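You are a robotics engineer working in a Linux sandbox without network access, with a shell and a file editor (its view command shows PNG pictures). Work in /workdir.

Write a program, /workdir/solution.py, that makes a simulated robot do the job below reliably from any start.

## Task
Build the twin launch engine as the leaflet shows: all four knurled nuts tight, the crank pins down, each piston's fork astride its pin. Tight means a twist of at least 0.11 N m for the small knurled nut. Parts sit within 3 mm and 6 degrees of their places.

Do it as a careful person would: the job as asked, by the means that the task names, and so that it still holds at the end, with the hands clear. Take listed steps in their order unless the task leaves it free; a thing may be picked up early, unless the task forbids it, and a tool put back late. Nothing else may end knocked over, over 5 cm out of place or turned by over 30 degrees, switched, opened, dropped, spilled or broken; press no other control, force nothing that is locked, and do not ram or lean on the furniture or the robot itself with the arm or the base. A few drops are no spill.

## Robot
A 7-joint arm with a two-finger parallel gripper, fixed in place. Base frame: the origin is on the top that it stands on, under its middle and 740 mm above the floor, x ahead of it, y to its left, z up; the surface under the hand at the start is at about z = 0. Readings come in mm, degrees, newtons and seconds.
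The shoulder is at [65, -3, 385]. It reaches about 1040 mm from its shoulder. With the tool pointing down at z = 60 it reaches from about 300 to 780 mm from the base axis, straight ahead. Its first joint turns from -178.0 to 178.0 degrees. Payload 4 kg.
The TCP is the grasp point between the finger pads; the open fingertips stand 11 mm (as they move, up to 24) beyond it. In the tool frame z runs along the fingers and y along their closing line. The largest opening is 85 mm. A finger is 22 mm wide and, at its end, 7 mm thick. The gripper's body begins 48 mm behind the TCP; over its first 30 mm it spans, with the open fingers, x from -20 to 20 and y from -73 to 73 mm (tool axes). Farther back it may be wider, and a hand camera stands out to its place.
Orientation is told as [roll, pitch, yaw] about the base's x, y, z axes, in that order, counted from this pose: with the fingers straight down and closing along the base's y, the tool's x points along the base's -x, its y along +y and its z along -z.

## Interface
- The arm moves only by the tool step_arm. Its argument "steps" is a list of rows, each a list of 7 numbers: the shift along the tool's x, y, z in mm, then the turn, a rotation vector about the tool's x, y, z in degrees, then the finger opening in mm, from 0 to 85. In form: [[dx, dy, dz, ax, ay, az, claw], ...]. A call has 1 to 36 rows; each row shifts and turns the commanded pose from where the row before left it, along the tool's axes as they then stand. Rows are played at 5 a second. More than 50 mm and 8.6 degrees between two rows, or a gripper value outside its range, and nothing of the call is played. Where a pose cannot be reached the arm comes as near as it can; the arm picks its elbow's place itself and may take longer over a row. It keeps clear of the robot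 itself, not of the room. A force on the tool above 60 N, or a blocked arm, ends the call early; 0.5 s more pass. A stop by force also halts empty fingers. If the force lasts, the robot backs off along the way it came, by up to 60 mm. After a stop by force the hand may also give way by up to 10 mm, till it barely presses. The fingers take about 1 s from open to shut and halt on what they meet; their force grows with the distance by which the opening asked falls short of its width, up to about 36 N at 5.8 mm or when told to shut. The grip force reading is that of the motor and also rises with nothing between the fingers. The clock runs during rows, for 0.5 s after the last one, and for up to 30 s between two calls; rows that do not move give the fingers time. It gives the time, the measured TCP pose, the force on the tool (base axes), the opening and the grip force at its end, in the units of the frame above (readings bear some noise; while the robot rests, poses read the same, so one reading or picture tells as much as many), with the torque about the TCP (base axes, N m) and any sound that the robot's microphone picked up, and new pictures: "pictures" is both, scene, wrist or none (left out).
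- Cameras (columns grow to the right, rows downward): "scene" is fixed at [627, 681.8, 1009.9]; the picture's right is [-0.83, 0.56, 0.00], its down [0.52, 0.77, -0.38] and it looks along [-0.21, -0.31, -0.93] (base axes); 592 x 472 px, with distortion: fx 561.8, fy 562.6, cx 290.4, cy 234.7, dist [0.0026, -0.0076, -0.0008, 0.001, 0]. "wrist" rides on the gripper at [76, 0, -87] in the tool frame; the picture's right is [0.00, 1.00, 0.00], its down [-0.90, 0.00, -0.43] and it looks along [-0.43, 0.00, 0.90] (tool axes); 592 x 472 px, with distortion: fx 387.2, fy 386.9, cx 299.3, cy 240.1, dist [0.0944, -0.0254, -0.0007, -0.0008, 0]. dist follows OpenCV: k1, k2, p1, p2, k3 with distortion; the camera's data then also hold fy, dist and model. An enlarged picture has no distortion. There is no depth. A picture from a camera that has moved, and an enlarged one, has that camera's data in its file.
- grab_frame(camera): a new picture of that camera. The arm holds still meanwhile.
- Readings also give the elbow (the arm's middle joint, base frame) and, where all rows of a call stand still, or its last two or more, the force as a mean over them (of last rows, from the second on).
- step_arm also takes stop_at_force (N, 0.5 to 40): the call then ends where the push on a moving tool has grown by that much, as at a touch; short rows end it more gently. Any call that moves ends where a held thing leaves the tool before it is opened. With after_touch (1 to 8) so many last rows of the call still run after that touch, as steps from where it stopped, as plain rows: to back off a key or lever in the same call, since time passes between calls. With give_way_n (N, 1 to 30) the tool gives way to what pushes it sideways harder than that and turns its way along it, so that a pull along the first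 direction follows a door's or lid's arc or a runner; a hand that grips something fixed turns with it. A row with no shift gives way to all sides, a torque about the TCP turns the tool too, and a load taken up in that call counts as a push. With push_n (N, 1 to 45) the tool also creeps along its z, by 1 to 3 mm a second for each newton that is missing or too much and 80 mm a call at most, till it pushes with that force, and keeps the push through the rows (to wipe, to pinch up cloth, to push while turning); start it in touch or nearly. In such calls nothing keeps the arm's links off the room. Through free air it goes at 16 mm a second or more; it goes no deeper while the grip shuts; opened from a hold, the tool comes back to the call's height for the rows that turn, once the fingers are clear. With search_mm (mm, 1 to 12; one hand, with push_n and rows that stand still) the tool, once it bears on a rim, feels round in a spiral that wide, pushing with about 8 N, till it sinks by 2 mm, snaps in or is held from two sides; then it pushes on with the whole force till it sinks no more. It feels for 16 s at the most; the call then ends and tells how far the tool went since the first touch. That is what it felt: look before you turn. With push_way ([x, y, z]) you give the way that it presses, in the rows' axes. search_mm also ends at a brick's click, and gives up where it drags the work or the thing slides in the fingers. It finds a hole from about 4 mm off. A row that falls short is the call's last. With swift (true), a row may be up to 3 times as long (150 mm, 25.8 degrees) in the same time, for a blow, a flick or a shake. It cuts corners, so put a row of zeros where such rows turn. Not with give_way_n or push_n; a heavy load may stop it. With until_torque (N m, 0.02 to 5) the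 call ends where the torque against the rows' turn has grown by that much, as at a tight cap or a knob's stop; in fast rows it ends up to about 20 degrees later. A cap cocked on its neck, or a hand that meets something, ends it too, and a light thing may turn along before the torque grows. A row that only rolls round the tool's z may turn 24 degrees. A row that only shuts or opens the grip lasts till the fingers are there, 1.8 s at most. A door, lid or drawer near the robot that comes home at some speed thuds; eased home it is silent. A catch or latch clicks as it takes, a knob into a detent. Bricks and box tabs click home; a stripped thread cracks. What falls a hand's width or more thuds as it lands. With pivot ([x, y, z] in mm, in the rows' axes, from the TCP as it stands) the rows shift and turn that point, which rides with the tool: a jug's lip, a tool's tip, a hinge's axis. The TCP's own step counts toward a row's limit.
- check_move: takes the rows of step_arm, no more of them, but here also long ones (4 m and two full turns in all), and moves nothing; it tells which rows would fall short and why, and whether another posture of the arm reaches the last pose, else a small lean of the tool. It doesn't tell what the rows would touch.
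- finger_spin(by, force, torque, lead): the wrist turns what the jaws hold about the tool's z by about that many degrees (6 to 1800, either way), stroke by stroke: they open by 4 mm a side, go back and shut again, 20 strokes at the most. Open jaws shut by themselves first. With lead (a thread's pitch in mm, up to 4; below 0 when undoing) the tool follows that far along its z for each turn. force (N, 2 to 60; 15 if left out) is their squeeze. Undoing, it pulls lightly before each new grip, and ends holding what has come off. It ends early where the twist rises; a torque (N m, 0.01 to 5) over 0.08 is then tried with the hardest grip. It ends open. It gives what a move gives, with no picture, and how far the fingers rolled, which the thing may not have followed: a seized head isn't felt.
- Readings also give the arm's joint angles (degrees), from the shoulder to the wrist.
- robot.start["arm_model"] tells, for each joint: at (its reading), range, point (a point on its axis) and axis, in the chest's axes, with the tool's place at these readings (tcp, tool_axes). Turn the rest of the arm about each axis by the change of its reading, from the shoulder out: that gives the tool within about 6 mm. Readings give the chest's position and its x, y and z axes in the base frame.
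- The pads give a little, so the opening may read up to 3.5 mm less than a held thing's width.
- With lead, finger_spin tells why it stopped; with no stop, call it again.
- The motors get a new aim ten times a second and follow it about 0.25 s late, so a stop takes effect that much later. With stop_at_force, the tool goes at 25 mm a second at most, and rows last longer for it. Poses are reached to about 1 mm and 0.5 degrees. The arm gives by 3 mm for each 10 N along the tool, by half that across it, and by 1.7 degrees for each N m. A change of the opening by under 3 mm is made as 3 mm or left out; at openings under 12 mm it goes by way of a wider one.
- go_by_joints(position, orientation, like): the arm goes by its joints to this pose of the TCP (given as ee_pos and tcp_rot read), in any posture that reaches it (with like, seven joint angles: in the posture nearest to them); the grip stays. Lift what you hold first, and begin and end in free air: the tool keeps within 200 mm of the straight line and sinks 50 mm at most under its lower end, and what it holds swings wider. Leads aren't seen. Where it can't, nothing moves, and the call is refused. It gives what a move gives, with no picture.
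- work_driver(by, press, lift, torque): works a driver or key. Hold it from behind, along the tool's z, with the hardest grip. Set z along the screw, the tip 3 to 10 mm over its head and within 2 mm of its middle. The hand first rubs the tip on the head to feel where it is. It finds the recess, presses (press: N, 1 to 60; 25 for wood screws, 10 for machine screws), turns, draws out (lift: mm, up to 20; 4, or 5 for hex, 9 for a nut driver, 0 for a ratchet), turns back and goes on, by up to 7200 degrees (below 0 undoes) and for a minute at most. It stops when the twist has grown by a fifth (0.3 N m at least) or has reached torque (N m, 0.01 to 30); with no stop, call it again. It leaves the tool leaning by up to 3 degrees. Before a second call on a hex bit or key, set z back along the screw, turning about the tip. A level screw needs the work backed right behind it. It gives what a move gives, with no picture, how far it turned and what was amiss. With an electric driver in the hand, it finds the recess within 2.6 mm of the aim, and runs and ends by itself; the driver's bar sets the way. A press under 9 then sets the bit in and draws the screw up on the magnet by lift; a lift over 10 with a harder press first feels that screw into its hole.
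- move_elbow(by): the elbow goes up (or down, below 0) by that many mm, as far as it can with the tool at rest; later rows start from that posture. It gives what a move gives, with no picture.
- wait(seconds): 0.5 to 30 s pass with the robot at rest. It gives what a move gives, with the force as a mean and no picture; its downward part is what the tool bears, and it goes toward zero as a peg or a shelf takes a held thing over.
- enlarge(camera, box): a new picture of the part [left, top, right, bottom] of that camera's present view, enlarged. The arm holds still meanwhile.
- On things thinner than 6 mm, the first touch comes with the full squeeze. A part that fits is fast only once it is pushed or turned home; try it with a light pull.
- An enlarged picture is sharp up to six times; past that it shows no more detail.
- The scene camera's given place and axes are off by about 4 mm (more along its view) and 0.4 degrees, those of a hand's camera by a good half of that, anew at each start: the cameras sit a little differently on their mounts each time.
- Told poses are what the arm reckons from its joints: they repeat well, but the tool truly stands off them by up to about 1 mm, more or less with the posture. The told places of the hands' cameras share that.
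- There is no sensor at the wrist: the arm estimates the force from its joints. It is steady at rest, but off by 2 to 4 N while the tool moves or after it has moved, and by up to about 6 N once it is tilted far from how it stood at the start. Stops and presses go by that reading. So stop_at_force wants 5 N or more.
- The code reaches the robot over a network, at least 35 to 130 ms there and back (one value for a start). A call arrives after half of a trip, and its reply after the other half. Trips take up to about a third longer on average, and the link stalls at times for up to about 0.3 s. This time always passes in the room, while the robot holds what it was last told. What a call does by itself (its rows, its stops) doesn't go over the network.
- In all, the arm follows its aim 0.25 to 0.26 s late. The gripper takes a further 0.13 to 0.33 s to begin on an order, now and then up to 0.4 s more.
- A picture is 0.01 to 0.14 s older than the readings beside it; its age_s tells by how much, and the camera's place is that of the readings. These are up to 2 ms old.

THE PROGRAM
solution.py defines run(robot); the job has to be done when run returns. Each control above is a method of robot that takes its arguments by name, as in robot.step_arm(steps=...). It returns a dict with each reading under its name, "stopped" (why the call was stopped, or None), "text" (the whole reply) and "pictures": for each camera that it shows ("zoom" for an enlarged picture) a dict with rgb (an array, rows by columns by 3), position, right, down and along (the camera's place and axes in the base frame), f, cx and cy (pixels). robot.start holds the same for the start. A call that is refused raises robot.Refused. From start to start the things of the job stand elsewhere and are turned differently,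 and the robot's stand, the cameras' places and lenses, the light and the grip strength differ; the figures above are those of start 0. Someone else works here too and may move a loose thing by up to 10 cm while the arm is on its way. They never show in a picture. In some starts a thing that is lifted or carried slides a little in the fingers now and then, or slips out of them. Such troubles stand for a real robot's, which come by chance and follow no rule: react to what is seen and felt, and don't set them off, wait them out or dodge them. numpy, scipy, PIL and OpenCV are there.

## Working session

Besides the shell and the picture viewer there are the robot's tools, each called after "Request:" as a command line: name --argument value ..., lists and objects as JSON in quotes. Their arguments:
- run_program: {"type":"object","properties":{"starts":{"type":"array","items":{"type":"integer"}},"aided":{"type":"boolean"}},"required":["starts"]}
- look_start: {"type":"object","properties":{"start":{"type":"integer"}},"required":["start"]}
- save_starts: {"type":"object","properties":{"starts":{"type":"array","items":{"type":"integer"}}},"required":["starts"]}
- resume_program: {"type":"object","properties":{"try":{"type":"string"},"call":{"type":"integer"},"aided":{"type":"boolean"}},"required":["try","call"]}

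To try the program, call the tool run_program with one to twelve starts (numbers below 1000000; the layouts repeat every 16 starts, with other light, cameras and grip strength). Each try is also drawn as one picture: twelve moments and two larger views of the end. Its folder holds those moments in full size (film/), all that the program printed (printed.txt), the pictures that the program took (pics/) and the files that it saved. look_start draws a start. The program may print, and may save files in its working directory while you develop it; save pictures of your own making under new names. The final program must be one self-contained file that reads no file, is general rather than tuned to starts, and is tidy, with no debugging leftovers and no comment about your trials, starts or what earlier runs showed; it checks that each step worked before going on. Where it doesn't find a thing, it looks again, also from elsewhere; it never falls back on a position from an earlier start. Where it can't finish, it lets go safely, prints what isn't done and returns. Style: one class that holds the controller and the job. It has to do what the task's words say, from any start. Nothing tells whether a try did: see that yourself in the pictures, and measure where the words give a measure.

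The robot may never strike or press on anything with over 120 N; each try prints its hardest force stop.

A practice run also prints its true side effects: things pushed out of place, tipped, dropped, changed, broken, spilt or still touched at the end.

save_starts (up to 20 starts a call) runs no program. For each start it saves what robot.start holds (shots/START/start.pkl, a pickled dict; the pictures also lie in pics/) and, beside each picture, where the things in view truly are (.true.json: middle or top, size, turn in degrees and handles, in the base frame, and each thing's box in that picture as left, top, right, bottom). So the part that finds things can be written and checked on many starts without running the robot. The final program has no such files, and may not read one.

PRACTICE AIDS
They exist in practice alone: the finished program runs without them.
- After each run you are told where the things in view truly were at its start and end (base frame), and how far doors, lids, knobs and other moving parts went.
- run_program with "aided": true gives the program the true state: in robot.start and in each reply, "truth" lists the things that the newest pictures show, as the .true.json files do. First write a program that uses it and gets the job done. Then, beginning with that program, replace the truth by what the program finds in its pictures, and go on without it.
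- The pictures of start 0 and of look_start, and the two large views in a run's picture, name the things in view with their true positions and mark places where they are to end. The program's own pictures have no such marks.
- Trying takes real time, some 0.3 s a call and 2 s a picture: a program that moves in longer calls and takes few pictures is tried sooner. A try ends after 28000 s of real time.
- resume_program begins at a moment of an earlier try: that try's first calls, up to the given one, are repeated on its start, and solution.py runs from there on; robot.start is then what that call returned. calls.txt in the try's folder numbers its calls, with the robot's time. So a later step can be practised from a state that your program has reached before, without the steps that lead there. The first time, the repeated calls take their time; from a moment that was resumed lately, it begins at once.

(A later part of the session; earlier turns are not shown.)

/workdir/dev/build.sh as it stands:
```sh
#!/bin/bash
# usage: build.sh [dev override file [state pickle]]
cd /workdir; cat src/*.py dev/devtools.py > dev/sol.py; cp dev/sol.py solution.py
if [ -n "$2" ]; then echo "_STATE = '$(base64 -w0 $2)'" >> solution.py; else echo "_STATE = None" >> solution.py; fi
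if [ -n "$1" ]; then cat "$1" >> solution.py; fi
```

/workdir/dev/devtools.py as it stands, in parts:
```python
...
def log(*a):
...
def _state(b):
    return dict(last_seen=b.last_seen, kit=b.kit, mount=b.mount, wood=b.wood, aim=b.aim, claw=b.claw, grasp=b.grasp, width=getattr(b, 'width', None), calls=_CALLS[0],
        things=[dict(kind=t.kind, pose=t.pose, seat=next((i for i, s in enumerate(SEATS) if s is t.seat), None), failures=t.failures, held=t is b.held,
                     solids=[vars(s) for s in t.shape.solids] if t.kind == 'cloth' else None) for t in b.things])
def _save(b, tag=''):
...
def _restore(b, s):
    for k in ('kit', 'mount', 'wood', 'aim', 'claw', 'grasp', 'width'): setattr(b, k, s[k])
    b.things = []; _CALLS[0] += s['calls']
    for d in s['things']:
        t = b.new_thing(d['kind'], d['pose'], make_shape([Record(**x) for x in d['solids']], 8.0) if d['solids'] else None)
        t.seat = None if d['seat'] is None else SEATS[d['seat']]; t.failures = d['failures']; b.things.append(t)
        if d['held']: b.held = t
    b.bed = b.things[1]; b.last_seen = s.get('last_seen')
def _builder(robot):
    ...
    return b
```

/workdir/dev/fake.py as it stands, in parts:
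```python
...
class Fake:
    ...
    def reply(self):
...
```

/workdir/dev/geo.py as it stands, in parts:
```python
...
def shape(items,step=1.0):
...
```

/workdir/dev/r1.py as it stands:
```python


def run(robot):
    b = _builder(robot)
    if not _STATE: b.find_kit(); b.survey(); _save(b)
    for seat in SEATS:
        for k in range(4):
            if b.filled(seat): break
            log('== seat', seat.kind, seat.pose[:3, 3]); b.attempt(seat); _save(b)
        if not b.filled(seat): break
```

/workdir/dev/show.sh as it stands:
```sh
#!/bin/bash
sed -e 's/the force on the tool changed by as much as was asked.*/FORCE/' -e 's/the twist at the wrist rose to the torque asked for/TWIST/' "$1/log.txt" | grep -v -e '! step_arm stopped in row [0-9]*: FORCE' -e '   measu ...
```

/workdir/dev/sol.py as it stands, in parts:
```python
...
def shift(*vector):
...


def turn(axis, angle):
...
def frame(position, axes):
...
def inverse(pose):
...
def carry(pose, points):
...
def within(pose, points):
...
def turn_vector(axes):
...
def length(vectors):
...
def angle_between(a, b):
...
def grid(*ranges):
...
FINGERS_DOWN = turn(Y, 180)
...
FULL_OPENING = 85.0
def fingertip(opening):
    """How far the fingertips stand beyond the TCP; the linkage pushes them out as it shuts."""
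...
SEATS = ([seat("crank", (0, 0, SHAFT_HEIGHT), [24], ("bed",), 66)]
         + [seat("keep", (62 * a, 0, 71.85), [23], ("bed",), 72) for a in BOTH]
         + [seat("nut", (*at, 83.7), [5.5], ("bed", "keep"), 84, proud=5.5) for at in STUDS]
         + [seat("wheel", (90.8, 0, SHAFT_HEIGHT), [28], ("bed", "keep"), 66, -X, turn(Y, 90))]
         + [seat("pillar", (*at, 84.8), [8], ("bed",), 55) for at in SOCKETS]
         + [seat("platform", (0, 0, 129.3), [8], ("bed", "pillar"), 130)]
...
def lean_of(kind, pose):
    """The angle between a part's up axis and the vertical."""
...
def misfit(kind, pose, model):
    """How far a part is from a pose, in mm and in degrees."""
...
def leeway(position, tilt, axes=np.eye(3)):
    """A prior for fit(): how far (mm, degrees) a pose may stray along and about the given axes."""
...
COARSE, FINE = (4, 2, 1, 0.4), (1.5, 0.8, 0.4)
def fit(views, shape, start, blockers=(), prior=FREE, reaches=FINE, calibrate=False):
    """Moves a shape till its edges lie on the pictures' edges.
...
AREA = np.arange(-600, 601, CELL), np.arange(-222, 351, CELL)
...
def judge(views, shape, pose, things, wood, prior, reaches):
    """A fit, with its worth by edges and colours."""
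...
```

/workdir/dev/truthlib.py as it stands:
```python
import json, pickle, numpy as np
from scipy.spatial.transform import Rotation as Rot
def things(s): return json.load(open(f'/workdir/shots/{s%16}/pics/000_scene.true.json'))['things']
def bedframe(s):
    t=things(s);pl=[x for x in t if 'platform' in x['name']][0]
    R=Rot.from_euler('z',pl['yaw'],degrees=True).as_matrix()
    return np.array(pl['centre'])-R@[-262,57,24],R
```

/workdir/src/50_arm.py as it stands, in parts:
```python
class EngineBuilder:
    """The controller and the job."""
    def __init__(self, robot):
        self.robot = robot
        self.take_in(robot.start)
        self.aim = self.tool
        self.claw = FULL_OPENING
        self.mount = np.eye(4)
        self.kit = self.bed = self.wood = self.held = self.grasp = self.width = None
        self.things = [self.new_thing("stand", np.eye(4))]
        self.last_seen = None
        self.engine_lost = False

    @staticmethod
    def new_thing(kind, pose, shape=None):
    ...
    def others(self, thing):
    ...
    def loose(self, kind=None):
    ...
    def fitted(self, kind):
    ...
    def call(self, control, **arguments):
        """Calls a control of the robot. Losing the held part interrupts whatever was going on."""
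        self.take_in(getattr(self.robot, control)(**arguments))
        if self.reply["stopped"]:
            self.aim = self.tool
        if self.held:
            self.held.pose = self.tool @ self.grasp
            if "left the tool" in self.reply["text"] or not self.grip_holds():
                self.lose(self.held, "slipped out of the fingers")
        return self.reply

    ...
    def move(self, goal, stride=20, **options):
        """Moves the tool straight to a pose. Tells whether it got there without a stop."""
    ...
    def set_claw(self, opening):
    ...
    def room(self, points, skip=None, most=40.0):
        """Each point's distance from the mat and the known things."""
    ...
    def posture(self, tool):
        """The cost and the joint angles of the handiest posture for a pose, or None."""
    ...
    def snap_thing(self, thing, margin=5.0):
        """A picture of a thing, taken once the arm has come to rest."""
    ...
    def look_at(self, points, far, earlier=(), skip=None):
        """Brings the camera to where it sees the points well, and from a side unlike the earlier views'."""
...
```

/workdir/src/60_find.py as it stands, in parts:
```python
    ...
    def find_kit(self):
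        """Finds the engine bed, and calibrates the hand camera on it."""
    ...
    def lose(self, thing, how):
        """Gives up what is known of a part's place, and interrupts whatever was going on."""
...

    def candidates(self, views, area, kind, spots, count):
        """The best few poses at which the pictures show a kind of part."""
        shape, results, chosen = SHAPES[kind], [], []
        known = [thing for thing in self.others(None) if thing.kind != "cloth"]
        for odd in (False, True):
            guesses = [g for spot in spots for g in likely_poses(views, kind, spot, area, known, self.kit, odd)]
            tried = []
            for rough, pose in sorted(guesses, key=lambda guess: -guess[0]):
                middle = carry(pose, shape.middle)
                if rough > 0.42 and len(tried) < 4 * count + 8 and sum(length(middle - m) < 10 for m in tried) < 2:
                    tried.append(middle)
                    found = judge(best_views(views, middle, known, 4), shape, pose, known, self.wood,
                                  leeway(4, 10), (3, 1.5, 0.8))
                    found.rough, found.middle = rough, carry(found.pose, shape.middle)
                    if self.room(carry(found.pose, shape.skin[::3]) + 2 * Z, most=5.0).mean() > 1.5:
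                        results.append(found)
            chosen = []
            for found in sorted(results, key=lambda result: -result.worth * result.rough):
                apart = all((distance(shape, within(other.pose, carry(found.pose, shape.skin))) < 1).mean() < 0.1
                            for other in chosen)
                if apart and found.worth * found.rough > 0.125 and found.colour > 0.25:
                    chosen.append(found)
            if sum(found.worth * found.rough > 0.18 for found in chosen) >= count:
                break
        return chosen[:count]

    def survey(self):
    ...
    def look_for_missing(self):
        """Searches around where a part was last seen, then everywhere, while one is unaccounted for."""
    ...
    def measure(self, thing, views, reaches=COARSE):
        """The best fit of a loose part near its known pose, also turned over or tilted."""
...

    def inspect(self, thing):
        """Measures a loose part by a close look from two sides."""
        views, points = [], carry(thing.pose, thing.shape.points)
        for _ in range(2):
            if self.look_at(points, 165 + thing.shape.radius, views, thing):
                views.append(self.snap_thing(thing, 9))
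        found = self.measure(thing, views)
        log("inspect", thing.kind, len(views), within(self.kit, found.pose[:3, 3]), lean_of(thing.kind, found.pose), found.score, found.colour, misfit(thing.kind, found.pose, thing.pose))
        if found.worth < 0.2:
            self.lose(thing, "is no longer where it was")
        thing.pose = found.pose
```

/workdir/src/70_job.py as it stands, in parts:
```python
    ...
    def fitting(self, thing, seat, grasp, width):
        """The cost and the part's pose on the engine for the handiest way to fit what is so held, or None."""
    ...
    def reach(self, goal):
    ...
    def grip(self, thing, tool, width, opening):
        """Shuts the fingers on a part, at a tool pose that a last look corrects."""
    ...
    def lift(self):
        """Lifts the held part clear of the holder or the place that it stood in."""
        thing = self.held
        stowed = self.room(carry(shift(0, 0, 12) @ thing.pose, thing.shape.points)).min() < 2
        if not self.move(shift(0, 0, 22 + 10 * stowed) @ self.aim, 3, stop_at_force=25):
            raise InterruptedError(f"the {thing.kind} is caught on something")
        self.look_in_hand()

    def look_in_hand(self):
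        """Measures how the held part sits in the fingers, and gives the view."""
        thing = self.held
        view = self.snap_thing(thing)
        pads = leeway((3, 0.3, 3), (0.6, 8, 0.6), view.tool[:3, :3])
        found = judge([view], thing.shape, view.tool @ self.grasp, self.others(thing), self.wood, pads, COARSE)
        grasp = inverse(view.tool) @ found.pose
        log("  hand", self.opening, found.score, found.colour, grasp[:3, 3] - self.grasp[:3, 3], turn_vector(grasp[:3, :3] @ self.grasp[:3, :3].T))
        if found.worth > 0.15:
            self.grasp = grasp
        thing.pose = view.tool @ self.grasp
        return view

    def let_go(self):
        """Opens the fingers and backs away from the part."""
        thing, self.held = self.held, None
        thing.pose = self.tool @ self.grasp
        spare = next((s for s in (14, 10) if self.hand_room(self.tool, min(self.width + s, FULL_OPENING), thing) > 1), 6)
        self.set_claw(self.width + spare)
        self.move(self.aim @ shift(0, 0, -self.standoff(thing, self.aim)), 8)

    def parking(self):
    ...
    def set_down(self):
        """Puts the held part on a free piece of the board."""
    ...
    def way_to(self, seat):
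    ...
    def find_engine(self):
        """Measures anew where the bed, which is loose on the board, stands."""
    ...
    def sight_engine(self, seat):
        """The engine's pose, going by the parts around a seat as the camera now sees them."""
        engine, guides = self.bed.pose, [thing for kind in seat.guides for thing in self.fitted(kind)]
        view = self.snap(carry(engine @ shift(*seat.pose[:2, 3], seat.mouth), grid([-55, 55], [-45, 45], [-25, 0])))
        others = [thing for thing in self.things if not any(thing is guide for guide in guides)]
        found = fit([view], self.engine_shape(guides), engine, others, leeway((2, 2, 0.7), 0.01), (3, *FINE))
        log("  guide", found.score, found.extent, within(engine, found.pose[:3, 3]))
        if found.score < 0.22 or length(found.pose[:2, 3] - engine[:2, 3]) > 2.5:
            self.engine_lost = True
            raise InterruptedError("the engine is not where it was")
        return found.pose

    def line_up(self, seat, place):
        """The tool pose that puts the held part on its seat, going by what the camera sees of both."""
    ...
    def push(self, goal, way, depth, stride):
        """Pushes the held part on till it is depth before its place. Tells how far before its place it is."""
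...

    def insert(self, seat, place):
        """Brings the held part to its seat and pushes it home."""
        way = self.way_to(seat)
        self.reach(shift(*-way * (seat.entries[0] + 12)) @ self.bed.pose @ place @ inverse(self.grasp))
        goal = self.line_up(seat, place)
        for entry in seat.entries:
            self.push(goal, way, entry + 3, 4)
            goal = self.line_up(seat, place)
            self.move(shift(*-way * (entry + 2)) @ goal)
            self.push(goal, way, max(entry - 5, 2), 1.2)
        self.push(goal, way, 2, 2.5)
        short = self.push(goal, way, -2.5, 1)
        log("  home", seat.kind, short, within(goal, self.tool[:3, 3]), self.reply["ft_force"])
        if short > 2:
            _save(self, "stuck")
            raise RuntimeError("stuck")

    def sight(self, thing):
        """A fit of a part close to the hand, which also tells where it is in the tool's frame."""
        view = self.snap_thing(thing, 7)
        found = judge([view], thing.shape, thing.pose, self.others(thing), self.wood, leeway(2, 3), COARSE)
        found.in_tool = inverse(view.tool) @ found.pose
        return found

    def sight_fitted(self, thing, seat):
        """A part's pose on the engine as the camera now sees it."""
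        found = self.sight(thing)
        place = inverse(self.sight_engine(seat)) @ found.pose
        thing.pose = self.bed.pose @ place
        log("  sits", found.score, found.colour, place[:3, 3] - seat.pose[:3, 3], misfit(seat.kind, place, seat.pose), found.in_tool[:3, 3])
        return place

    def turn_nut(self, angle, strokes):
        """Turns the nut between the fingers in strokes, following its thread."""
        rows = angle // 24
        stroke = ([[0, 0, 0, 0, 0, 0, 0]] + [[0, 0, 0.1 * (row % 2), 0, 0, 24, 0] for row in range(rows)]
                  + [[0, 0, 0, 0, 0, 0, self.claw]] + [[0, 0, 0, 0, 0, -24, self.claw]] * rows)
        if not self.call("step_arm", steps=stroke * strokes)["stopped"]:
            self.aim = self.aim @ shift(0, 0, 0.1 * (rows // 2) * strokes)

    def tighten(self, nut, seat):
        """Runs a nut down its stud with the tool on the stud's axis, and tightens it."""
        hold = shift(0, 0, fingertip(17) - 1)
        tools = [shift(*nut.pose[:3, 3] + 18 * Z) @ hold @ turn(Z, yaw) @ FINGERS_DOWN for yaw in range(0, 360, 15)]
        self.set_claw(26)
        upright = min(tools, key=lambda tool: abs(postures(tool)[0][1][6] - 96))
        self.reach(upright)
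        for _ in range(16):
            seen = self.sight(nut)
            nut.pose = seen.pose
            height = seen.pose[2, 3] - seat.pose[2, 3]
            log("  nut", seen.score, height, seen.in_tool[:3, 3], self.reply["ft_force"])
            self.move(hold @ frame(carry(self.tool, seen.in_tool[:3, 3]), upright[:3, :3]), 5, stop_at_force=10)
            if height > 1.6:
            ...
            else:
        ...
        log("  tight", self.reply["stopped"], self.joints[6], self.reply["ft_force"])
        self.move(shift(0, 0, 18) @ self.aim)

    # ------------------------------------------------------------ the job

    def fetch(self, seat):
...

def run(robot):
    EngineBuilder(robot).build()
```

```bash
cd /workdir
sed -n '/^61[0-9]|/p' runs/030_start1/log.txt | cut -c1-200; python3 - <<'EOF'
s=open('/workdir/src/70_job.py').read()
a=s.index('    def look_in_hand'); b=s.index('    def let_go')
s=s[:a]+'''    def look_in_hand(self):
        """Measures how the held part sits in the fingers, where it may have slid. Tells whether it could."""
        thing = self.held
        view = self.snap_thing(thing, 8)
        pads, tip = leeway((3, 0.3, 3), (0.6, 8, 0.6), view.tool[:3, :3]), shift(0, 0, fingertip(self.width) - 4)
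        slides = sorted(grid([0, -5, 5], [0, 5, 10], [0, -8, 8, -20, 20]), key=lambda slide: length(slide / (5, 5, 8)))
        best = None
        for x, z, angle in slides:
            start = view.tool @ tip @ shift(x, 0, z) @ turn(Y, angle) @ inverse(tip) @ self.grasp
            found = judge([view], thing.shape, start, self.others(thing), self.wood, pads, COARSE)
            best = found if best is None or found.worth > 1.1 * best.worth else best
            if best.worth > 0.42:
                break
        grasp = inverse(view.tool) @ best.pose
        log("  hand", self.opening, best.score, best.colour, (x, z, angle), grasp[:3, 3] - self.grasp[:3, 3], turn_vector(grasp[:3, :3] @ self.grasp[:3, :3].T))
        if best.worth > 0.2:
            self.grasp = grasp
        thing.pose = view.tool @ self.grasp
        return best.worth > 0.2

'''+s[b:]
s=s.replace("leeway((2, 2, 0.7), 0.01), (3, *FINE))","leeway((2, 2, 0.005), 0.01), (3, *FINE))")
s=s.replace('''        self.look_in_hand()
        pose = self.sight_engine(seat) @ place''','''        if not self.look_in_hand():
            raise InterruptedError(f"it cannot be seen how the {seat.kind} is held")
        pose = self.sight_engine(seat) @ place''')
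a=s.index('    def insert'); b=s.index('    def sight(self')
s=s[:a]+'''    def slide_on(self, seat, place, feel):
        """Takes the held part past its guides, feeling for them if need be. Tells whether it went home."""
        way, goal = self.way_to(seat), self.line_up(seat, place)
        for entry in seat.entries:
            if self.push(goal, way, entry + 3, 4) > entry + 6:
                return False
            goal = self.line_up(seat, place)
            self.move(shift(*-way * (entry + 2)) @ goal, 2, stop_at_force=12)
            past = max(entry - 6, 1)
            if self.push(goal, way, past, 1.2) > past + 2.5:
                if not feel:
                    return False
                self.call("step_arm", steps=[[0] * 7] * 3, push_n=8, search_mm=3, push_way=(way @ self.tool[:3, :3]).tolist())
                self.aim = self.tool
                goal = shift(*way * ((goal[:3, 3] - self.tool[:3, 3]) @ way)) @ self.tool
        self.push(goal, way, 2, 2.5)
        short = self.push(goal, way, -3, 1)
        log("  home", seat.kind, short, within(goal, self.tool[:3, 3]), self.reply["ft_force"])
        return short < 1.8

    def insert(self, seat, place):
        """Brings the held part to its seat and pushes it home, or else draws it back."""
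        way, home = self.way_to(seat), False
        self.reach(shift(*-way * (seat.entries[0] + 12)) @ self.bed.pose @ place @ inverse(self.grasp))
        start = self.aim[:3, 3]
        try:
            home = self.slide_on(seat, place, self.held.failures > 1)
        finally:
            if self.held and not home:
                self.move(shift(*way * ((start - self.aim[:3, 3]) @ way)) @ self.aim, 3, stop_at_force=25)
        if not home:
            raise InterruptedError(f"the {seat.kind} did not go home")

'''+s[b:]
a=s.index('    # ------------------------------------------------------------ the job')
s=s[:a]+'''    def true_crank(self):
        """Slides and rolls the crank by its sleeve till it lies centred with its pins down."""
        crank, seat = self.fitted("crank")[0], SEATS[0]
        for _ in range(6):
            self.set_claw(FULL_OPENING)
            views = self.close_views(crank)
            engine = fit(views, self.bed.shape, self.bed.pose, self.others(self.bed), leeway((2, 2, 0.005), 0.01)).pose
            bearings = leeway((3, 0.01, 0.01), (20, 0.01, 0.01), engine[:3, :3])
            found = max((fit(views, crank.shape, engine @ seat.pose @ turn(X, roll), self.others(crank), bearings, COARSE)
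                         for roll in range(0, 360, 30)), key=lambda result: result.score)
            place = inverse(engine @ seat.pose) @ found.pose
            crank.pose = self.bed.pose @ seat.pose @ place
            slid, roll = place[0, 3], np.degrees(np.arctan2(place[2, 1], place[1, 1]))
            log("  crank", found.score, slid, roll)
            if found.score < 0.25:
                break
            if abs(slid) < 1 and abs(roll) < 3:
                return
            half = np.clip(roll / 2, -30, 30)
            poses = [[self.bed.pose @ seat.pose @ shift(x, 0, 0) @ turn(X, lean) @ turn(Z, yaw) @ FINGERS_DOWN
                      @ shift(0, 0, 4 - fingertip(20)) for x, lean in ((slid, half), (0, -half))] for yaw in (0, 180)]
            poses = [pair for pair in poses if all(map(self.posture, pair))]
            if not poses:
                break
            first, last = min(poses, key=lambda pair: self.posture(pair[0])[0])
            self.grip(crank, first, 19.8, 32)
            pivot, steps = shift(0, 0, fingertip(20) - 4), 1 + int(abs(half) / 3)
            start = self.aim @ pivot
            for share in np.linspace(0, 1, steps + 1)[1:]:
                axis = self.bed.pose[:3, 0]
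                self.move(frame(start[:3, 3] - share * slid * axis, (turn(axis, -2 * half * share) @ start)[:3, :3])
                          @ inverse(pivot), 10)
            self.let_go()
        raise InterruptedError("the crank could not be set with its pins down")

    # ------------------------------------------------------------ the job

    def fetch(self, seat):
        """Picks up a part for a seat."""
        if not self.loose(seat.kind) or self.last_seen is not None:
            self.look_for_missing()
        if not self.loose(seat.kind):
            raise InterruptedError(f"no {seat.kind} was found")
        thing = min(self.loose(seat.kind), key=lambda t: (t.failures, length(t.pose[:3, 3] - self.kit[:3, 3])))
        self.set_claw(FULL_OPENING)
        self.inspect(thing)
        plan = self.plan(thing, seat)
        log("plan", plan and (plan.cost, plan.direct, plan.width, plan.opening, angle_between(plan.tool[:3, 2], -Z)))
        thing.failures += 1
        if plan is None:
            raise InterruptedError(f"the {thing.kind} cannot be gripped where it lies")
        self.grip(thing, plan.tool, plan.width, plan.opening)
        thing.failures = 0
        self.lift()

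    def fit_part(self, seat):
        """Puts a part on a seat, or at least sets it down so that it can be gripped more handily."""
        if not self.held:
            self.fetch(seat)
        thing = self.held
        thing.failures += 1
        chosen = self.fitting(thing, seat, self.grasp, self.width) if thing.failures < 4 else None
        if chosen is None:
            thing.failures = 0
            return self.set_down()
        self.insert(seat, chosen[1])
        self.let_go()
        found = self.sight(thing)
        place = inverse(self.sight_engine(seat)) @ found.pose
        off, askew = misfit(seat.kind, place, shift(0, 0, seat.proud) @ seat.pose)
        log("  sits", found.score, found.colour, place[:3, 3] - seat.pose[:3, 3], off, askew)
        if found.worth < 0.2:
            self.lose(thing, "did not stay on its seat")
        thing.pose = self.bed.pose @ place
        if off > 3.5 or askew > 6 and seat.kind != "crank":
            raise InterruptedError(f"the {seat.kind} does not sit right")
        thing.seat, thing.pose = seat, self.bed.pose @ shift(0, 0, seat.proud) @ seat.pose

    def step(self, seat):
        """Works at a step of the leaflet. Tells whether it is done."""
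        if self.engine_lost:
            self.find_engine()
        if not self.on_seat(seat):
            self.fit_part(seat)
        thing = self.on_seat(seat)
        if thing and seat.kind == "nut":
            self.tighten(thing, seat)
        if thing and seat.kind in ("crank", "wheel"):
            self.true_crank()
        return thing is not None

    def attempt(self, seat):
        try:
            return self.step(seat)
        except InterruptedError as trouble:
            log("TROUBLE", trouble)
            return False

    def on_seat(self, seat):
        return next((thing for thing in self.things if thing.seat is seat), None)

    def build(self):
        self.find_kit()
        self.survey()
        for seat in SEATS:
            if not any(self.attempt(seat) for _ in range(12)):
                return


def run(robot):
    EngineBuilder(robot).build()
'''
a=s.index('    def sight_fitted'); b=s.index('    def turn_nut')
s=s[:a]+s[b:]
s=s.replace('''        self.move(shift(0, 0, 18) @ self.aim)

''','''        self.move(shift(0, 0, 18) @ self.aim)
        nut.pose = self.bed.pose @ seat.pose

''')
open('/workdir/src/70_job.py','w').write(s)

s=open('/workdir/src/60_find.py').read()
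a=s.index('    def inspect')
s=s[:a]+'''    def close_views(self, thing):
        """Close pictures of a part from two sides."""
        views, points = [], carry(thing.pose, thing.shape.points)
        for _ in range(2):
            if self.look_at(points, 165 + thing.shape.radius, views, thing):
                views.append(self.snap_thing(thing, 9))
        return views

    def inspect(self, thing):
        """Measures a loose part by a close look."""
        views = self.close_views(thing)
        found = self.measure(thing, views)
        log("inspect", thing.kind, len(views), within(self.kit, found.pose[:3, 3]), lean_of(thing.kind, found.pose), found.score, found.colour, misfit(thing.kind, found.pose, thing.pose))
        if found.worth < 0.2 or not self.can_lie(thing.shape, found.pose, thing):
            self.lose(thing, "is no longer where it was")
        thing.pose = found.pose
        self.former.append(self.new_thing(thing.kind, thing.pose))
'''
s=s.replace('''    def candidates(self''','''    def can_lie(self, shape, pose, skip=None):
        """Whether a part could rest so: over the table, on something, and in nothing."""
        rooms = self.room(carry(pose, shape.points[::2]), skip, 8.0)
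        return (within(self.kit, carry(pose, shape.middle))[1] > AREA[1][0] and rooms.min() < 4
                and np.percentile(rooms, 10) > -2.5)

    def candidates(self''')
s=s.replace('''                    if self.room(carry(found.pose, shape.skin[::3]) + 2 * Z, most=5.0).mean() > 1.5:
''','''                    if self.can_lie(shape, found.pose):
''')
s=s.replace('''            tried = []
''','''            guesses += [(0.7, thing.pose) for thing in self.former[-3:] if thing.kind == kind and not odd]
            tried = []
''')
open('/workdir/src/60_find.py','w').write(s)
s=open('/workdir/src/50_arm.py').read()
s=s.replace("        self.engine_lost = False\n","        self.former = []\n        self.engine_lost = False\n",1)
open('/workdir/src/50_arm.py','w').write(s)
s=open('/workdir/dev/devtools.py').read()
s=s.replace("b.last_seen = s.get('last_seen')","b.last_seen = s.get('last_seen'); b.former = [b.new_thing(*f) for f in s.get('former', [])]; b.done = s.get('done')")
s=s.replace("return dict(last_seen=b.last_seen,","return dict(done=getattr(b, 'done', None), former=[(t.kind, t.pose) for t in b.former], last_seen=b.last_seen,")
open('/workdir/dev/devtools.py','w').write(s)
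open('/workdir/dev/r1.py','w').write('''

def run(robot):
    b = _builder(robot)
    if not _STATE: b.find_kit(); b.survey(); b.done = 0; _save(b)
    if b.done is None: b.done = sum(b.on_seat(s) is not None for s in SEATS)
    for seat in SEATS[b.done:_UPTO]:
        for k in range(_TRIES):
            log('== seat', seat.kind, seat.pose[:3, 3]); ok = b.attempt(seat); b.done += ok; _save(b)
            if ok: break
        else: break
    log('END', b.done)
_UPTO, _TRIES = 19, 6
''')
EOF
ls runs/030_start1/*.pkl; dev/build.sh dev/r1.py runs/030_start1/state_0602.pkl; sed -n 600,604p runs/030_start1/calls.txt
```

```text
613|576   pre 0.61 1.00 [-0.17 -0.32 0.00]
615|578   closed 11.90 12 26.60
616|579 TROUBLE the pillar slipped out of the fingers
616|579 == seat pillar [43.0 -21.0 84.8]
runs/030_start1/state_0182.pkl
runs/030_start1/state_0275.pkl
runs/030_start1/state_0353.pkl
runs/030_start1/state_0425.pkl
runs/030_start1/state_0497.pkl
runs/030_start1/state_0532.pkl
runs/030_start1/state_0567.pkl
runs/030_start1/state_0602.pkl
runs/030_start1/state_0616.pkl
runs/030_start1/state_0668.pkl
runs/030_start1/state_0675.pkl
runs/030_start1/state_0682.pkl
runs/030_start1/state_0689.pkl
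runs/030_start1/state_0696.pkl
600 1179.3 s wait
601 1179.3 s enlarge
602 1179.5 s enlarge
603 1181.8 s step_arm
604 1184.0 s go_by_joints
```

```bash
cd /workdir; python3 - <<'EOF'
s=open('/workdir/src/50_arm.py').read()
s=s.replace('''                self.lose(self.held, "slipped''','''                log("  slip", self.opening, self.reply["finger_force"], within(self.kit, self.held.pose[:3, 3]))
                self.lose(self.held, "slipped''')
open('/workdir/src/50_arm.py','w').write(s)
EOF
dev/build.sh dev/r1.py runs/030_start1/state_0602.pkl
```

```text
(no output)
```

Request:
resume_program --try "030_start1" --call 602

```text
start 1: the program ran to its end; ended at 1717 s after 345 calls; force stops 0; side effects: none; picture: runs/031_start1/film.png
truly, at the start (base frame, mm): bright twin crank middle [560.0, 326.0, 30.0], turned 90.0 degrees; brass bearing keep middle [532.0, 8.0, 18.0], turned -175.0 degrees; brass bearing keep middle [495.0, 60.0, 18.0], turned 90.0 degrees; maroon disc wheel middle [606.0, 416.0, 48.0], turned -162.0 degrees; turned pillar middle [513.0, 122.0, 61.0], turned 90.0 degrees; turned pillar middle [463.0, 122.0, 61.0], turned 90.0 degrees; turned pillar middle [513.0, 169.0, 61.0], turned 90.0 degrees; turned pillar middle [463.0, 169.0, 61.0], turned 90.0 degrees; maroon cylinder platform middle [363.0, 63.0, 24.0], turned 90.0 degrees; lagged cylinder middle [555.0, 568.0, 38.0], turned 90.0 degrees; fork-ended piston middle [370.0, 520.0, 87.0], turned 90.0 degrees; brass gland head middle [450.0, 534.0, 23.0], turned 71.0 degrees; lagged cylinder middle [364.0, 658.0, 38.0], turned -149.0 degrees; fork-ended piston middle [370.0, 610.0, 87.0], turned 90.0 degrees; brass gland head middle [533.0, 707.0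, 13.0], turned 56.0 degrees; small knurled nut middle [590.0, 208.0, 18.0], turned 87.0 degrees
truly, at the end (base frame, mm): bright twin crank middle [420.0, 338.0, 62.0], turned 90.0 degrees; brass bearing keep middle [420.0, 387.0, 72.0], turned -90.0 degrees; brass bearing keep middle [420.0, 263.0, 72.0], turned 90.0 degrees; maroon disc wheel middle [420.0, 416.0, 65.0], turned -90.0 degrees; turned pillar middle [441.0, 368.0, 85.0], turned 167.0 degrees; turned pillar middle [399.0, 282.0, 85.0], turned -29.0 degrees; turned pillar middle [441.0, 282.0, 85.0], turned 61.0 degrees; maroon cylinder platform middle [420.0, 325.0, 129.0], turned 90.0 degrees; lagged cylinder middle [420.0, 301.0, 153.0], turned -48.0 degrees; fork-ended piston middle [421.0, 301.0, 123.0], turned 91.0 degrees; brass gland head middle [420.0, 301.0, 183.0], turned -169.0 degrees; lagged cylinder middle [420.0, 349.0, 153.0], turned -31.0 degrees; fork-ended piston middle [420.0, 349.0, 123.0], turned 90.0 degrees; brass gland head middle [419.0, 349.0, 183.0], turned 40.0 degrees; small knurled nut middle [441.0, 263.0, 84.0], turned 24.0 degrees; small knurled nut middle [441.0, 387.0, 84.0], turned -25.0 degrees
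```

```bash
cd /workdir; tail -3 runs/031_start1/printed.txt; dev/show.sh runs/031_start1 130 | grep -v -e ' pre ' -e ' closed ' | head -190
```

```text
605|417 == seat pillar [43.0 -21.0 84.8]
612|422 inspect pillar 2 [-203.1 -43.3 60.4] 0.00 0.64 0.99 (0.31 0.05)
612|422 plan (0.83 True 12 24 0.00)
621|429   hand 11.50 0.65 0.99 (0 0 0) [-0.05 0.18 0.10] [-0.03 0.40 0.00]
626|432   hand 11.50 0.66 0.86 (0 0 0) [0.18 0.02 -0.32] [-0.03 -0.09 0.00]
627|433   guide 0.39 1521.20 [0.12 0.32 -0.00]
630|434   hand 11.50 0.64 0.83 (0 0 0) [-0.09 0.02 0.15] [-0.02 0.05 0.00]
631|435   guide 0.40 1489.81 [-0.06 0.43 -0.00]
635|438   home pillar -0.65 [0.36 0.07 0.64] (0.30 -0.40 5.60)
640|441   guide 0.38 1620.26 [-0.10 0.15 -0.00]
640|441   sits 0.61 0.69 [1.22 -1.16 0.04] 1.68 1.44
640|441 == seat pillar [43.0 21.0 84.8]
647|446 inspect pillar 2 [-203.0 -93.2 60.8] 0.00 0.64 1.00 (0.35 0.04)
647|446 plan (0.54 True 12 24 0.00)
656|452   hand 11.90 0.64 0.99 (0 0 0) [0.01 0.03 0.73] [0.31 0.43 -0.00]
661|455   hand 11.90 0.61 0.83 (0 0 0) [-0.08 0.06 0.25] [-0.12 0.02 0.00]
662|456   guide 0.54 922.13 [-0.01 -0.40 -0.00]
665|457   hand 11.90 0.61 0.75 (0 0 0) [-0.04 0.02 0.07] [-0.02 0.02 0.00]
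666|457   guide 0.54 845.80 [-0.15 -0.35 -0.00]
670|460   home pillar -0.86 [-0.10 -0.28 0.86] (-2.20 -0.10 7.20)
675|463   guide 0.55 851.46 [-0.28 -0.38 0.00]
675|463   sits 0.54 0.66 [0.50 -0.06 -0.22] 0.55 0.21
675|463 == seat platform [0.00 0.00 129.3]
684|467 inspect platform 2 [-261.9 56.7 24.8] 0.01 0.72 0.83 (0.85 0.04)
684|469 plan (2.40 True 56 68 0.01)
694|475   hand 56.20 0.74 0.79 (0 0 0) [-0.09 0.14 0.53] [-0.22 -0.01 -0.09]
699|479   hand 56.20 0.78 0.75 (0 0 0) [-0.02 0.01 0.01] [-0.01 -0.08 -0.02]
700|480   guide 0.38 293.57 [0.43 -0.32 -0.00]
703|481   hand 56.20 0.77 0.76 (0 0 0) [-0.00 -0.00 0.00] [-0.00 -0.00 -0.00]
704|482   guide 0.43 241.68 [0.57 0.05 -0.00]
708|485   stop [0.44 -0.09 -0.12] (-2.80 -0.40 -1.10)
708|485   home platform 0.12 [0.44 -0.09 -0.12] (-2.80 -0.40 -1.10)
713|488   guide 0.61 529.93 [0.86 0.11 -0.00]
713|488   sits 0.75 0.74 [0.22 -0.18 0.09] 0.30 0.20
713|488 == seat cylinder [-24.0 0.00 127.3]
721|492 inspect cylinder 2 [243.1 -135.1 14.35] 0.01 0.60 0.79 (1.81 0.19)
721|493 plan (1.72 True 37 49 14.99)
730|500   hand 36.70 0.70 0.74 (0 0 0) [-0.80 0.12 1.38] [0.07 -0.44 -0.02]
735|506   hand 36.70 0.66 0.65 (0 0 0) [-0.02 0.00 0.02] [0.00 0.01 -0.00]
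736|506   guide 0.62 568.18 [0.99 -0.44 -0.00]
739|507   hand 36.70 0.65 0.61 (0 0 0) [0.01 0.02 -0.01] [-0.03 0.00 0.01]
740|508   guide 0.63 534.06 [0.74 -0.35 -0.00]
744|513   home cylinder 0.85 [0.34 -0.35 -0.97] (-0.90 0.70 6.60)
749|517   guide 0.62 592.16 [0.62 -0.58 -0.00]
749|517   sits 0.63 0.57 [0.43 -0.25 1.11] 1.30 0.41
749|517 == seat cylinder [24.0 0.00 127.3]
759|524 inspect cylinder 2 [332.9 56.4 14.04] 0.00 0.63 0.79 (1.92 0.06)
759|525 plan (2.43 True 37 49 0.00)
769|532   hand 36.70 0.72 0.84 (0 0 0) [0.09 0.22 0.45] [-0.08 -0.17 -0.00]
774|538   hand 36.70 0.62 0.65 (0 0 0) [-0.02 0.04 0.06] [-0.06 0.03 -0.00]
775|538   guide 0.49 376.22 [0.44 -0.26 -0.00]
778|539   hand 36.70 0.61 0.64 (0 0 0) [-0.01 -0.02 -0.05] [0.02 -0.03 0.00]
779|540   guide 0.50 326.14 [0.55 -0.45 -0.00]
783|547   stop [0.54 0.05 -1.29] (0.20 0.90 2.80)
784|550   home cylinder 1.29 [0.54 0.05 -1.29] (-0.20 0.70 9.70)
789|554   guide 0.49 354.92 [0.64 -0.40 -0.00]
789|554   sits 0.61 0.71 [0.33 -0.37 1.91] 2.01 0.35
789|554 == seat piston [-24.0 0.00 48.0]
796|560 inspect piston 2 [195.0 50.4 12.88] 0.02 0.60 0.89 (0.51 1.24)
796|560 plan (0.89 True 8 20 0.02)
806|567   hand 7.90 0.59 0.86 (0 0 0) [0.12 0.21 -0.44] [-0.02 -0.10 -0.27]
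811|571   hand 7.90 0.61 0.80 (0 0 0) [0.05 0.07 0.03] [-0.04 0.03 -0.02]
812|571   guide 0.51 1080.52 [0.39 0.03 0.00]
815|572   hand 7.90 0.61 0.72 (0 0 0) [0.02 -0.06 -0.07] [0.03 -0.01 -0.09]
816|573   guide 0.51 1078.44 [0.36 -0.38 -0.00]
821|577   hand 7.90 0.70 0.83 (0 0 0) [0.20 0.02 0.21] [-0.01 0.16 0.00]
822|577   guide 0.51 979.11 [0.29 -0.20 0.00]
826|589   stop [0.63 0.27 -1.21] (0.60 0.70 3.60)
827|593   home piston 1.11 [0.53 0.37 -1.11] (-0.50 1.80 8.90)
832|598   guide 0.49 982.09 [0.39 -0.20 0.00]
832|598   sits 0.58 0.54 [0.64 -1.19 0.97] 1.16 0.80
832|598 == seat piston [24.0 0.00 48.0]
839|604 inspect piston 2 [285.1 50.4 12.75] 0.01 0.60 0.85 (0.48 0.77)
839|605 plan (0.87 True 8 20 0.01)
849|613   hand 7.90 0.60 0.87 (0 0 0) [-0.49 0.35 -0.28] [-0.05 -0.10 -0.14]
854|617   hand 7.90 0.61 0.91 (0 0 0) [-0.01 0.01 -0.10] [-0.02 -0.02 -0.04]
855|618   guide 0.50 1441.76 [0.54 -0.52 -0.00]
858|619   hand 7.90 0.63 0.83 (0 0 0) [0.02 -0.03 -0.10] [0.02 -0.01 -0.21]
859|620   guide 0.50 1437.57 [0.47 -0.26 -0.00]
864|623   hand 7.90 0.70 0.86 (0 0 0) [0.17 0.04 0.07] [-0.03 0.10 -0.00]
865|624   guide 0.52 952.24 [0.68 -0.40 -0.00]
869|634   stop [0.45 0.28 -0.96] (0.90 1.40 3.10)
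869|634   home piston 0.96 [0.45 0.28 -0.96] (0.90 1.40 3.10)
874|638   guide 0.51 1102.18 [0.56 -0.40 -0.00]
874|638   sits 0.60 0.54 [0.80 -1.01 0.98] 1.19 0.54
874|638 == seat head [-24.0 0.00 172.3]
881|644 inspect head 2 [209.0 -29.8 11.53] 0.00 0.61 0.81 (3.72 0.98)
881|645 plan (1.37 True 18 30 0.00)
892|653   hand 17.60 0.58 0.93 (0 0 0) [0.44 0.17 -0.95] [0.14 0.42 -0.00]
897|660   hand 17.60 0.60 0.91 (0 0 0) [-0.09 -0.02 -0.02] [0.05 -0.25 -0.00]
898|661   guide 0.45 1552.73 [0.63 -0.54 -0.00]
901|662   hand 17.60 0.60 0.90 (0 0 0) [0.10 0.00 -0.17] [0.01 0.06 -0.00]
902|663   guide 0.44 1515.32 [0.45 -0.62 -0.00]
906|673   stop [0.22 0.32 -0.53] (0.40 0.60 2.90)
906|673   home head 0.53 [0.22 0.32 -0.53] (0.40 0.60 2.90)
911|676   guide 0.41 1456.94 [0.75 -0.54 -0.00]
911|676   sits 0.57 0.89 [-0.23 -0.21 -0.35] 0.49 0.21
911|676 == seat head [24.0 0.00 172.3]
919|681 inspect head 2 [379.7 -113.1 2.32] 17.94 0.63 0.94 (3.37 0.89)
919|685 plan (6.17 True 18 30 29.82)
928|692   hand 18.00 0.64 0.80 (0 0 0) [-0.35 0.12 0.09] [0.16 0.09 0.16]
933|698   hand 18.00 0.65 0.81 (0 0 0) [0.07 0.04 -0.01] [-0.05 0.05 -0.05]
934|698   guide 0.52 156.00 [-0.30 -0.45 0.00]
937|700   hand 18.00 0.64 0.81 (0 0 0) [-0.02 0.02 -0.00] [-0.03 -0.07 -0.03]
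938|701   guide 0.49 162.75 [-0.33 0.72 0.00]
942|709   home head -0.30 [0.04 0.48 0.46] (0.50 1.50 6.00)
947|713   guide 0.40 708.17 [-0.13 -0.22 0.00]
947|713   sits 0.49 0.90 [0.15 0.20 0.04] 0.27 0.69
947|713 END 19
```

View /workdir/runs/031_start1/film.png

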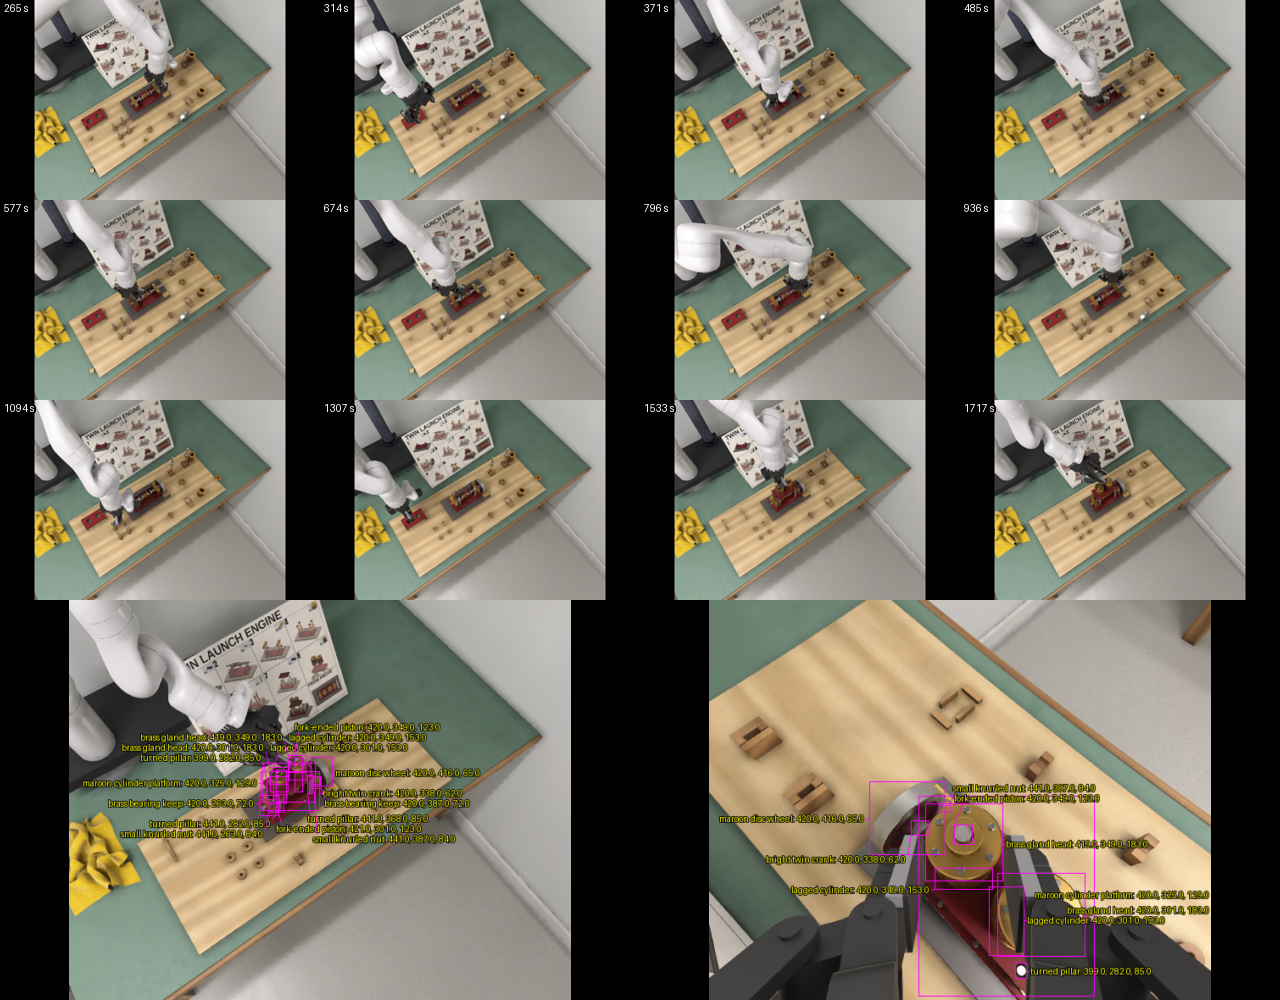

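```bash
cd /workdir
mkdir -p bak; cp -r src bak/src_031; python3 dev/mont.py 2>&1 | head -3; cat dev/mont.py; ls runs/031_start1/film; ls runs/031_start1/pics | tail -4
```

```text
Traceback (most recent call last):
  File "/workdir/dev/mont.py", line 16, in <module>
    mont(sys.argv[4:],sys.argv[1],int(sys.argv[2]),float(sys.argv[3]))
import sys, numpy as np
from PIL import Image, ImageDraw
def mont(files, out, cols=3, scale=1.0, label=True):
    ims=[]
    for f in files:
        im=Image.open(f).convert('RGB') if isinstance(f,str) else Image.fromarray(f)
        if scale!=1: im=im.resize((int(im.width*scale),int(im.height*scale)),Image.LANCZOS)
        if label and isinstance(f,str): ImageDraw.Draw(im).text((3,3),f.split('/')[-1],fill=(0,255,255))
        ims.append(im)
    w=max(i.width for i in ims);h=max(i.height for i in ims)
    rows=(len(ims)+cols-1)//cols
    M=Image.new('RGB',(w*min(cols,len(ims)),h*rows))
    for k,i in enumerate(ims): M.paste(i,((k%cols)*w,(k//cols)*h))
    M.save(out)
if __name__=='__main__':
    mont(sys.argv[4:],sys.argv[1],int(sys.argv[2]),float(sys.argv[3]))
00_265s.png
01_314s.png
02_371s.png
03_485s.png
04_577s.png
05_674s.png
06_796s.png
07_936s.png
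08_1094s.png
09_1307s.png
10_1533s.png
11_1717s.png
995_zoom.json
995_zoom.png
999_zoom.json
999_zoom.png
```

```bash
cd /workdir; sed -i 's/return short < 1.8/return short < 2.5/' src/70_job.py; cat dev/t_plan.py dev/surv.py dev/t_det.py; ls /tmp/*.pkl dev/*.pkl runs/00[89]*/survey.pkl 2>/dev/null | head -40
```

```text
import sys; sys.path.insert(0,'/workdir/dev')
from surv import *
import sol
class R: pass
def offline(s):
    r=R(); r.start=pickle.load(open(f'/workdir/shots/{s}/start.pkl','rb')); r.Refused=ValueError
    b=EngineBuilder(r); d=load(s); b.kit=d.kit; b.things=[b.new_thing(k,p) for k,p in pickle.load(open(f'/tmp/det{s}.pkl','rb'))]; return b
if __name__=='__main__':
  for s in map(int,sys.argv[1:]):
    b=offline(s); print('layout',s)
    for seat in SEATS:
        t=min(b.loose(seat.kind),key=lambda t:length(t.pose[:3,3]-b.kit[:3,3])); t0=time.time(); p=b.plan(t,seat)
        print(seat.kind,p and '%.1f%s w%.0f+%.0f t%.0f'%(p.cost,'' if p.direct else ' PARK',p.width,p.opening-p.width,angle_between(p.tool[:3,2],-Z)),'(%.0fs)'%(time.time()-t0),end=' | ')
        t.pose=b.kit@seat.pose; t.seat=seat
    print()
from dims import *
from truthlib import *
import time
def load(s):
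    f=sorted(glob.glob(f'/workdir/runs/*_start{s}/survey.pkl'))[-1]; d=pickle.load(open(f,'rb'))
    vs=[]
    for e in d['log']:
        e[0]['rgb']=cv2.imdecode(e[0]['rgb'],1); scene=len(vs) in (0,d["n"][0]-1,len(d["log"])-1)
        v=make_view(e[0],np.eye(4) if scene else d['mount']); v.scene=scene; v.joints=e[3]
        if not scene: v.blockers=[Record(kind='hand',shape=hand_shape(85),pose=v.told@inverse(CAMERA))]
        vs.append(v)
    n0,n1=d['n']
    return Record(near=[v for v in vs[:n0] if not v.scene],far=vs[n0:n1],scene=[v for v in vs if v.scene],kit=d['kit'],mount=d['mount'],things=[thing(k,p) for k,p in d['things']])
from surv import *
NAMES=dict(crank='crank',keep='keep',wheel='wheel',cylinder='lagged',head='head',nut='nut')
def truth(s,kind,K):
    p,R=bedframe(s); return [within(frame(p,R),np.array(t['centre'],float)) for t in things(s) if NAMES[kind] in t['name']]
if __name__=='__main__':
  for s in map(int,sys.argv[1:]):
    d=load(s); T=list(d.things); T0=t0=time.time(); wood=wood_colour(d.far,d.kit)
    for t in T:
        if t.kind in PARTS:
            f=judge(best_views(d.far,carry(t.pose,t.shape.middle),[],4),t.shape,t.pose,[o for o in T if o is not t],wood,leeway((2,2,.5),2),(3,1.5,.8)); t.pose=f.pose
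    A=chart(d.far,T,d.kit,wood); print(s,'spots',len(spots_in(A.busy)),'cloth',A.cloth.sum()*4)
    for kind in ('crank','wheel','cylinder','keep','head','nut'):
        t0=time.time(); sh=SHAPES[kind]; res=[]; spots=spots_in(A.busy)
        for odd in (False,True):
            good=[]
            for f in res:
                if f.rough>0.57 and f.worth>0.25 and f.colour>0.45 and all(length(f.mid-g.mid)>sh.radius for g in good): good.append(f)
            if len(good)>=PARTS[kind].count: break
            R=sorted([r for sp in spots for r in likely_poses(d.far,kind,sp,A,T,d.kit,odd)],key=lambda r:-r[0])
            tried=[]
            for rough,p in R:
                m=carry(p,sh.middle)
                if sum(length(m-q)<10 for q in tried)>=2: continue
                tried.append(m)
                f=judge(best_views(d.far,m,T,4),sh,p,T,wood,leeway(4,10),(3,1.5,.8)); f.rough=rough; f.mid=carry(f.pose,sh.middle); f.odd=odd; res.append(f)
                if len(tried)>=4*PARTS[kind].count+6: break
        res.sort(key=lambda f:-f.worth); out=[]
        for f in res:
            if all(length(f.mid-g.mid)>sh.radius*.6 for g in out): out.append(f)
        tr=truth(s,kind,d.kit); print(' ',kind,'%.0fs'%(time.time()-t0),end=': ')
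        for k,f in enumerate(out[:PARTS[kind].count+1]):
            m=within(d.kit,f.mid); e=min(length(m-q) for q in tr)
            ax=f.pose[2,PARTS[kind].axis]
            print('|' if k==PARTS[kind].count else '','%d/%d/%d'%(f.rough*100,f.score*100,f.colour*100),('e%.0f'%e if e<15 else m.round().astype(int).tolist()),'p%.0f%s'%(np.degrees(np.arcsin(ax)),'o'*f.odd),end=' ')
        print()
        for f in out[:PARTS[kind].count]:
            T.append(thing(kind,f.pose)); pts=within(d.kit,carry(f.pose,sh.points)); m=np.zeros_like(A.unseen); m[cell_of(pts)]=True
            m=ndimage.binary_dilation(m,iterations=3); A.busy[m]=0; A.unseen|=m
    pickle.dump([(t.kind,t.pose) for t in T],open(f'/tmp/det{s}.pkl','wb'))
/tmp/det0.pkl
/tmp/det1.pkl
/tmp/det11.pkl
/tmp/det12.pkl
/tmp/det14.pkl
/tmp/det15.pkl
/tmp/det2.pkl
/tmp/det3.pkl
/tmp/det4.pkl
/tmp/det5.pkl
/tmp/det6.pkl
/tmp/det7.pkl
/tmp/det8.pkl
/tmp/det9.pkl
/tmp/pm.pkl
dev/m1.pkl
dev/m2.pkl
runs/008_start12/survey.pkl
runs/008_start7/survey.pkl
runs/009_start0/survey.pkl
runs/009_start1/survey.pkl
runs/009_start11/survey.pkl
runs/009_start14/survey.pkl
runs/009_start15/survey.pkl
runs/009_start2/survey.pkl
runs/009_start3/survey.pkl
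runs/009_start4/survey.pkl
runs/009_start5/survey.pkl
runs/009_start6/survey.pkl
runs/009_start8/survey.pkl
runs/009_start9/survey.pkl
```

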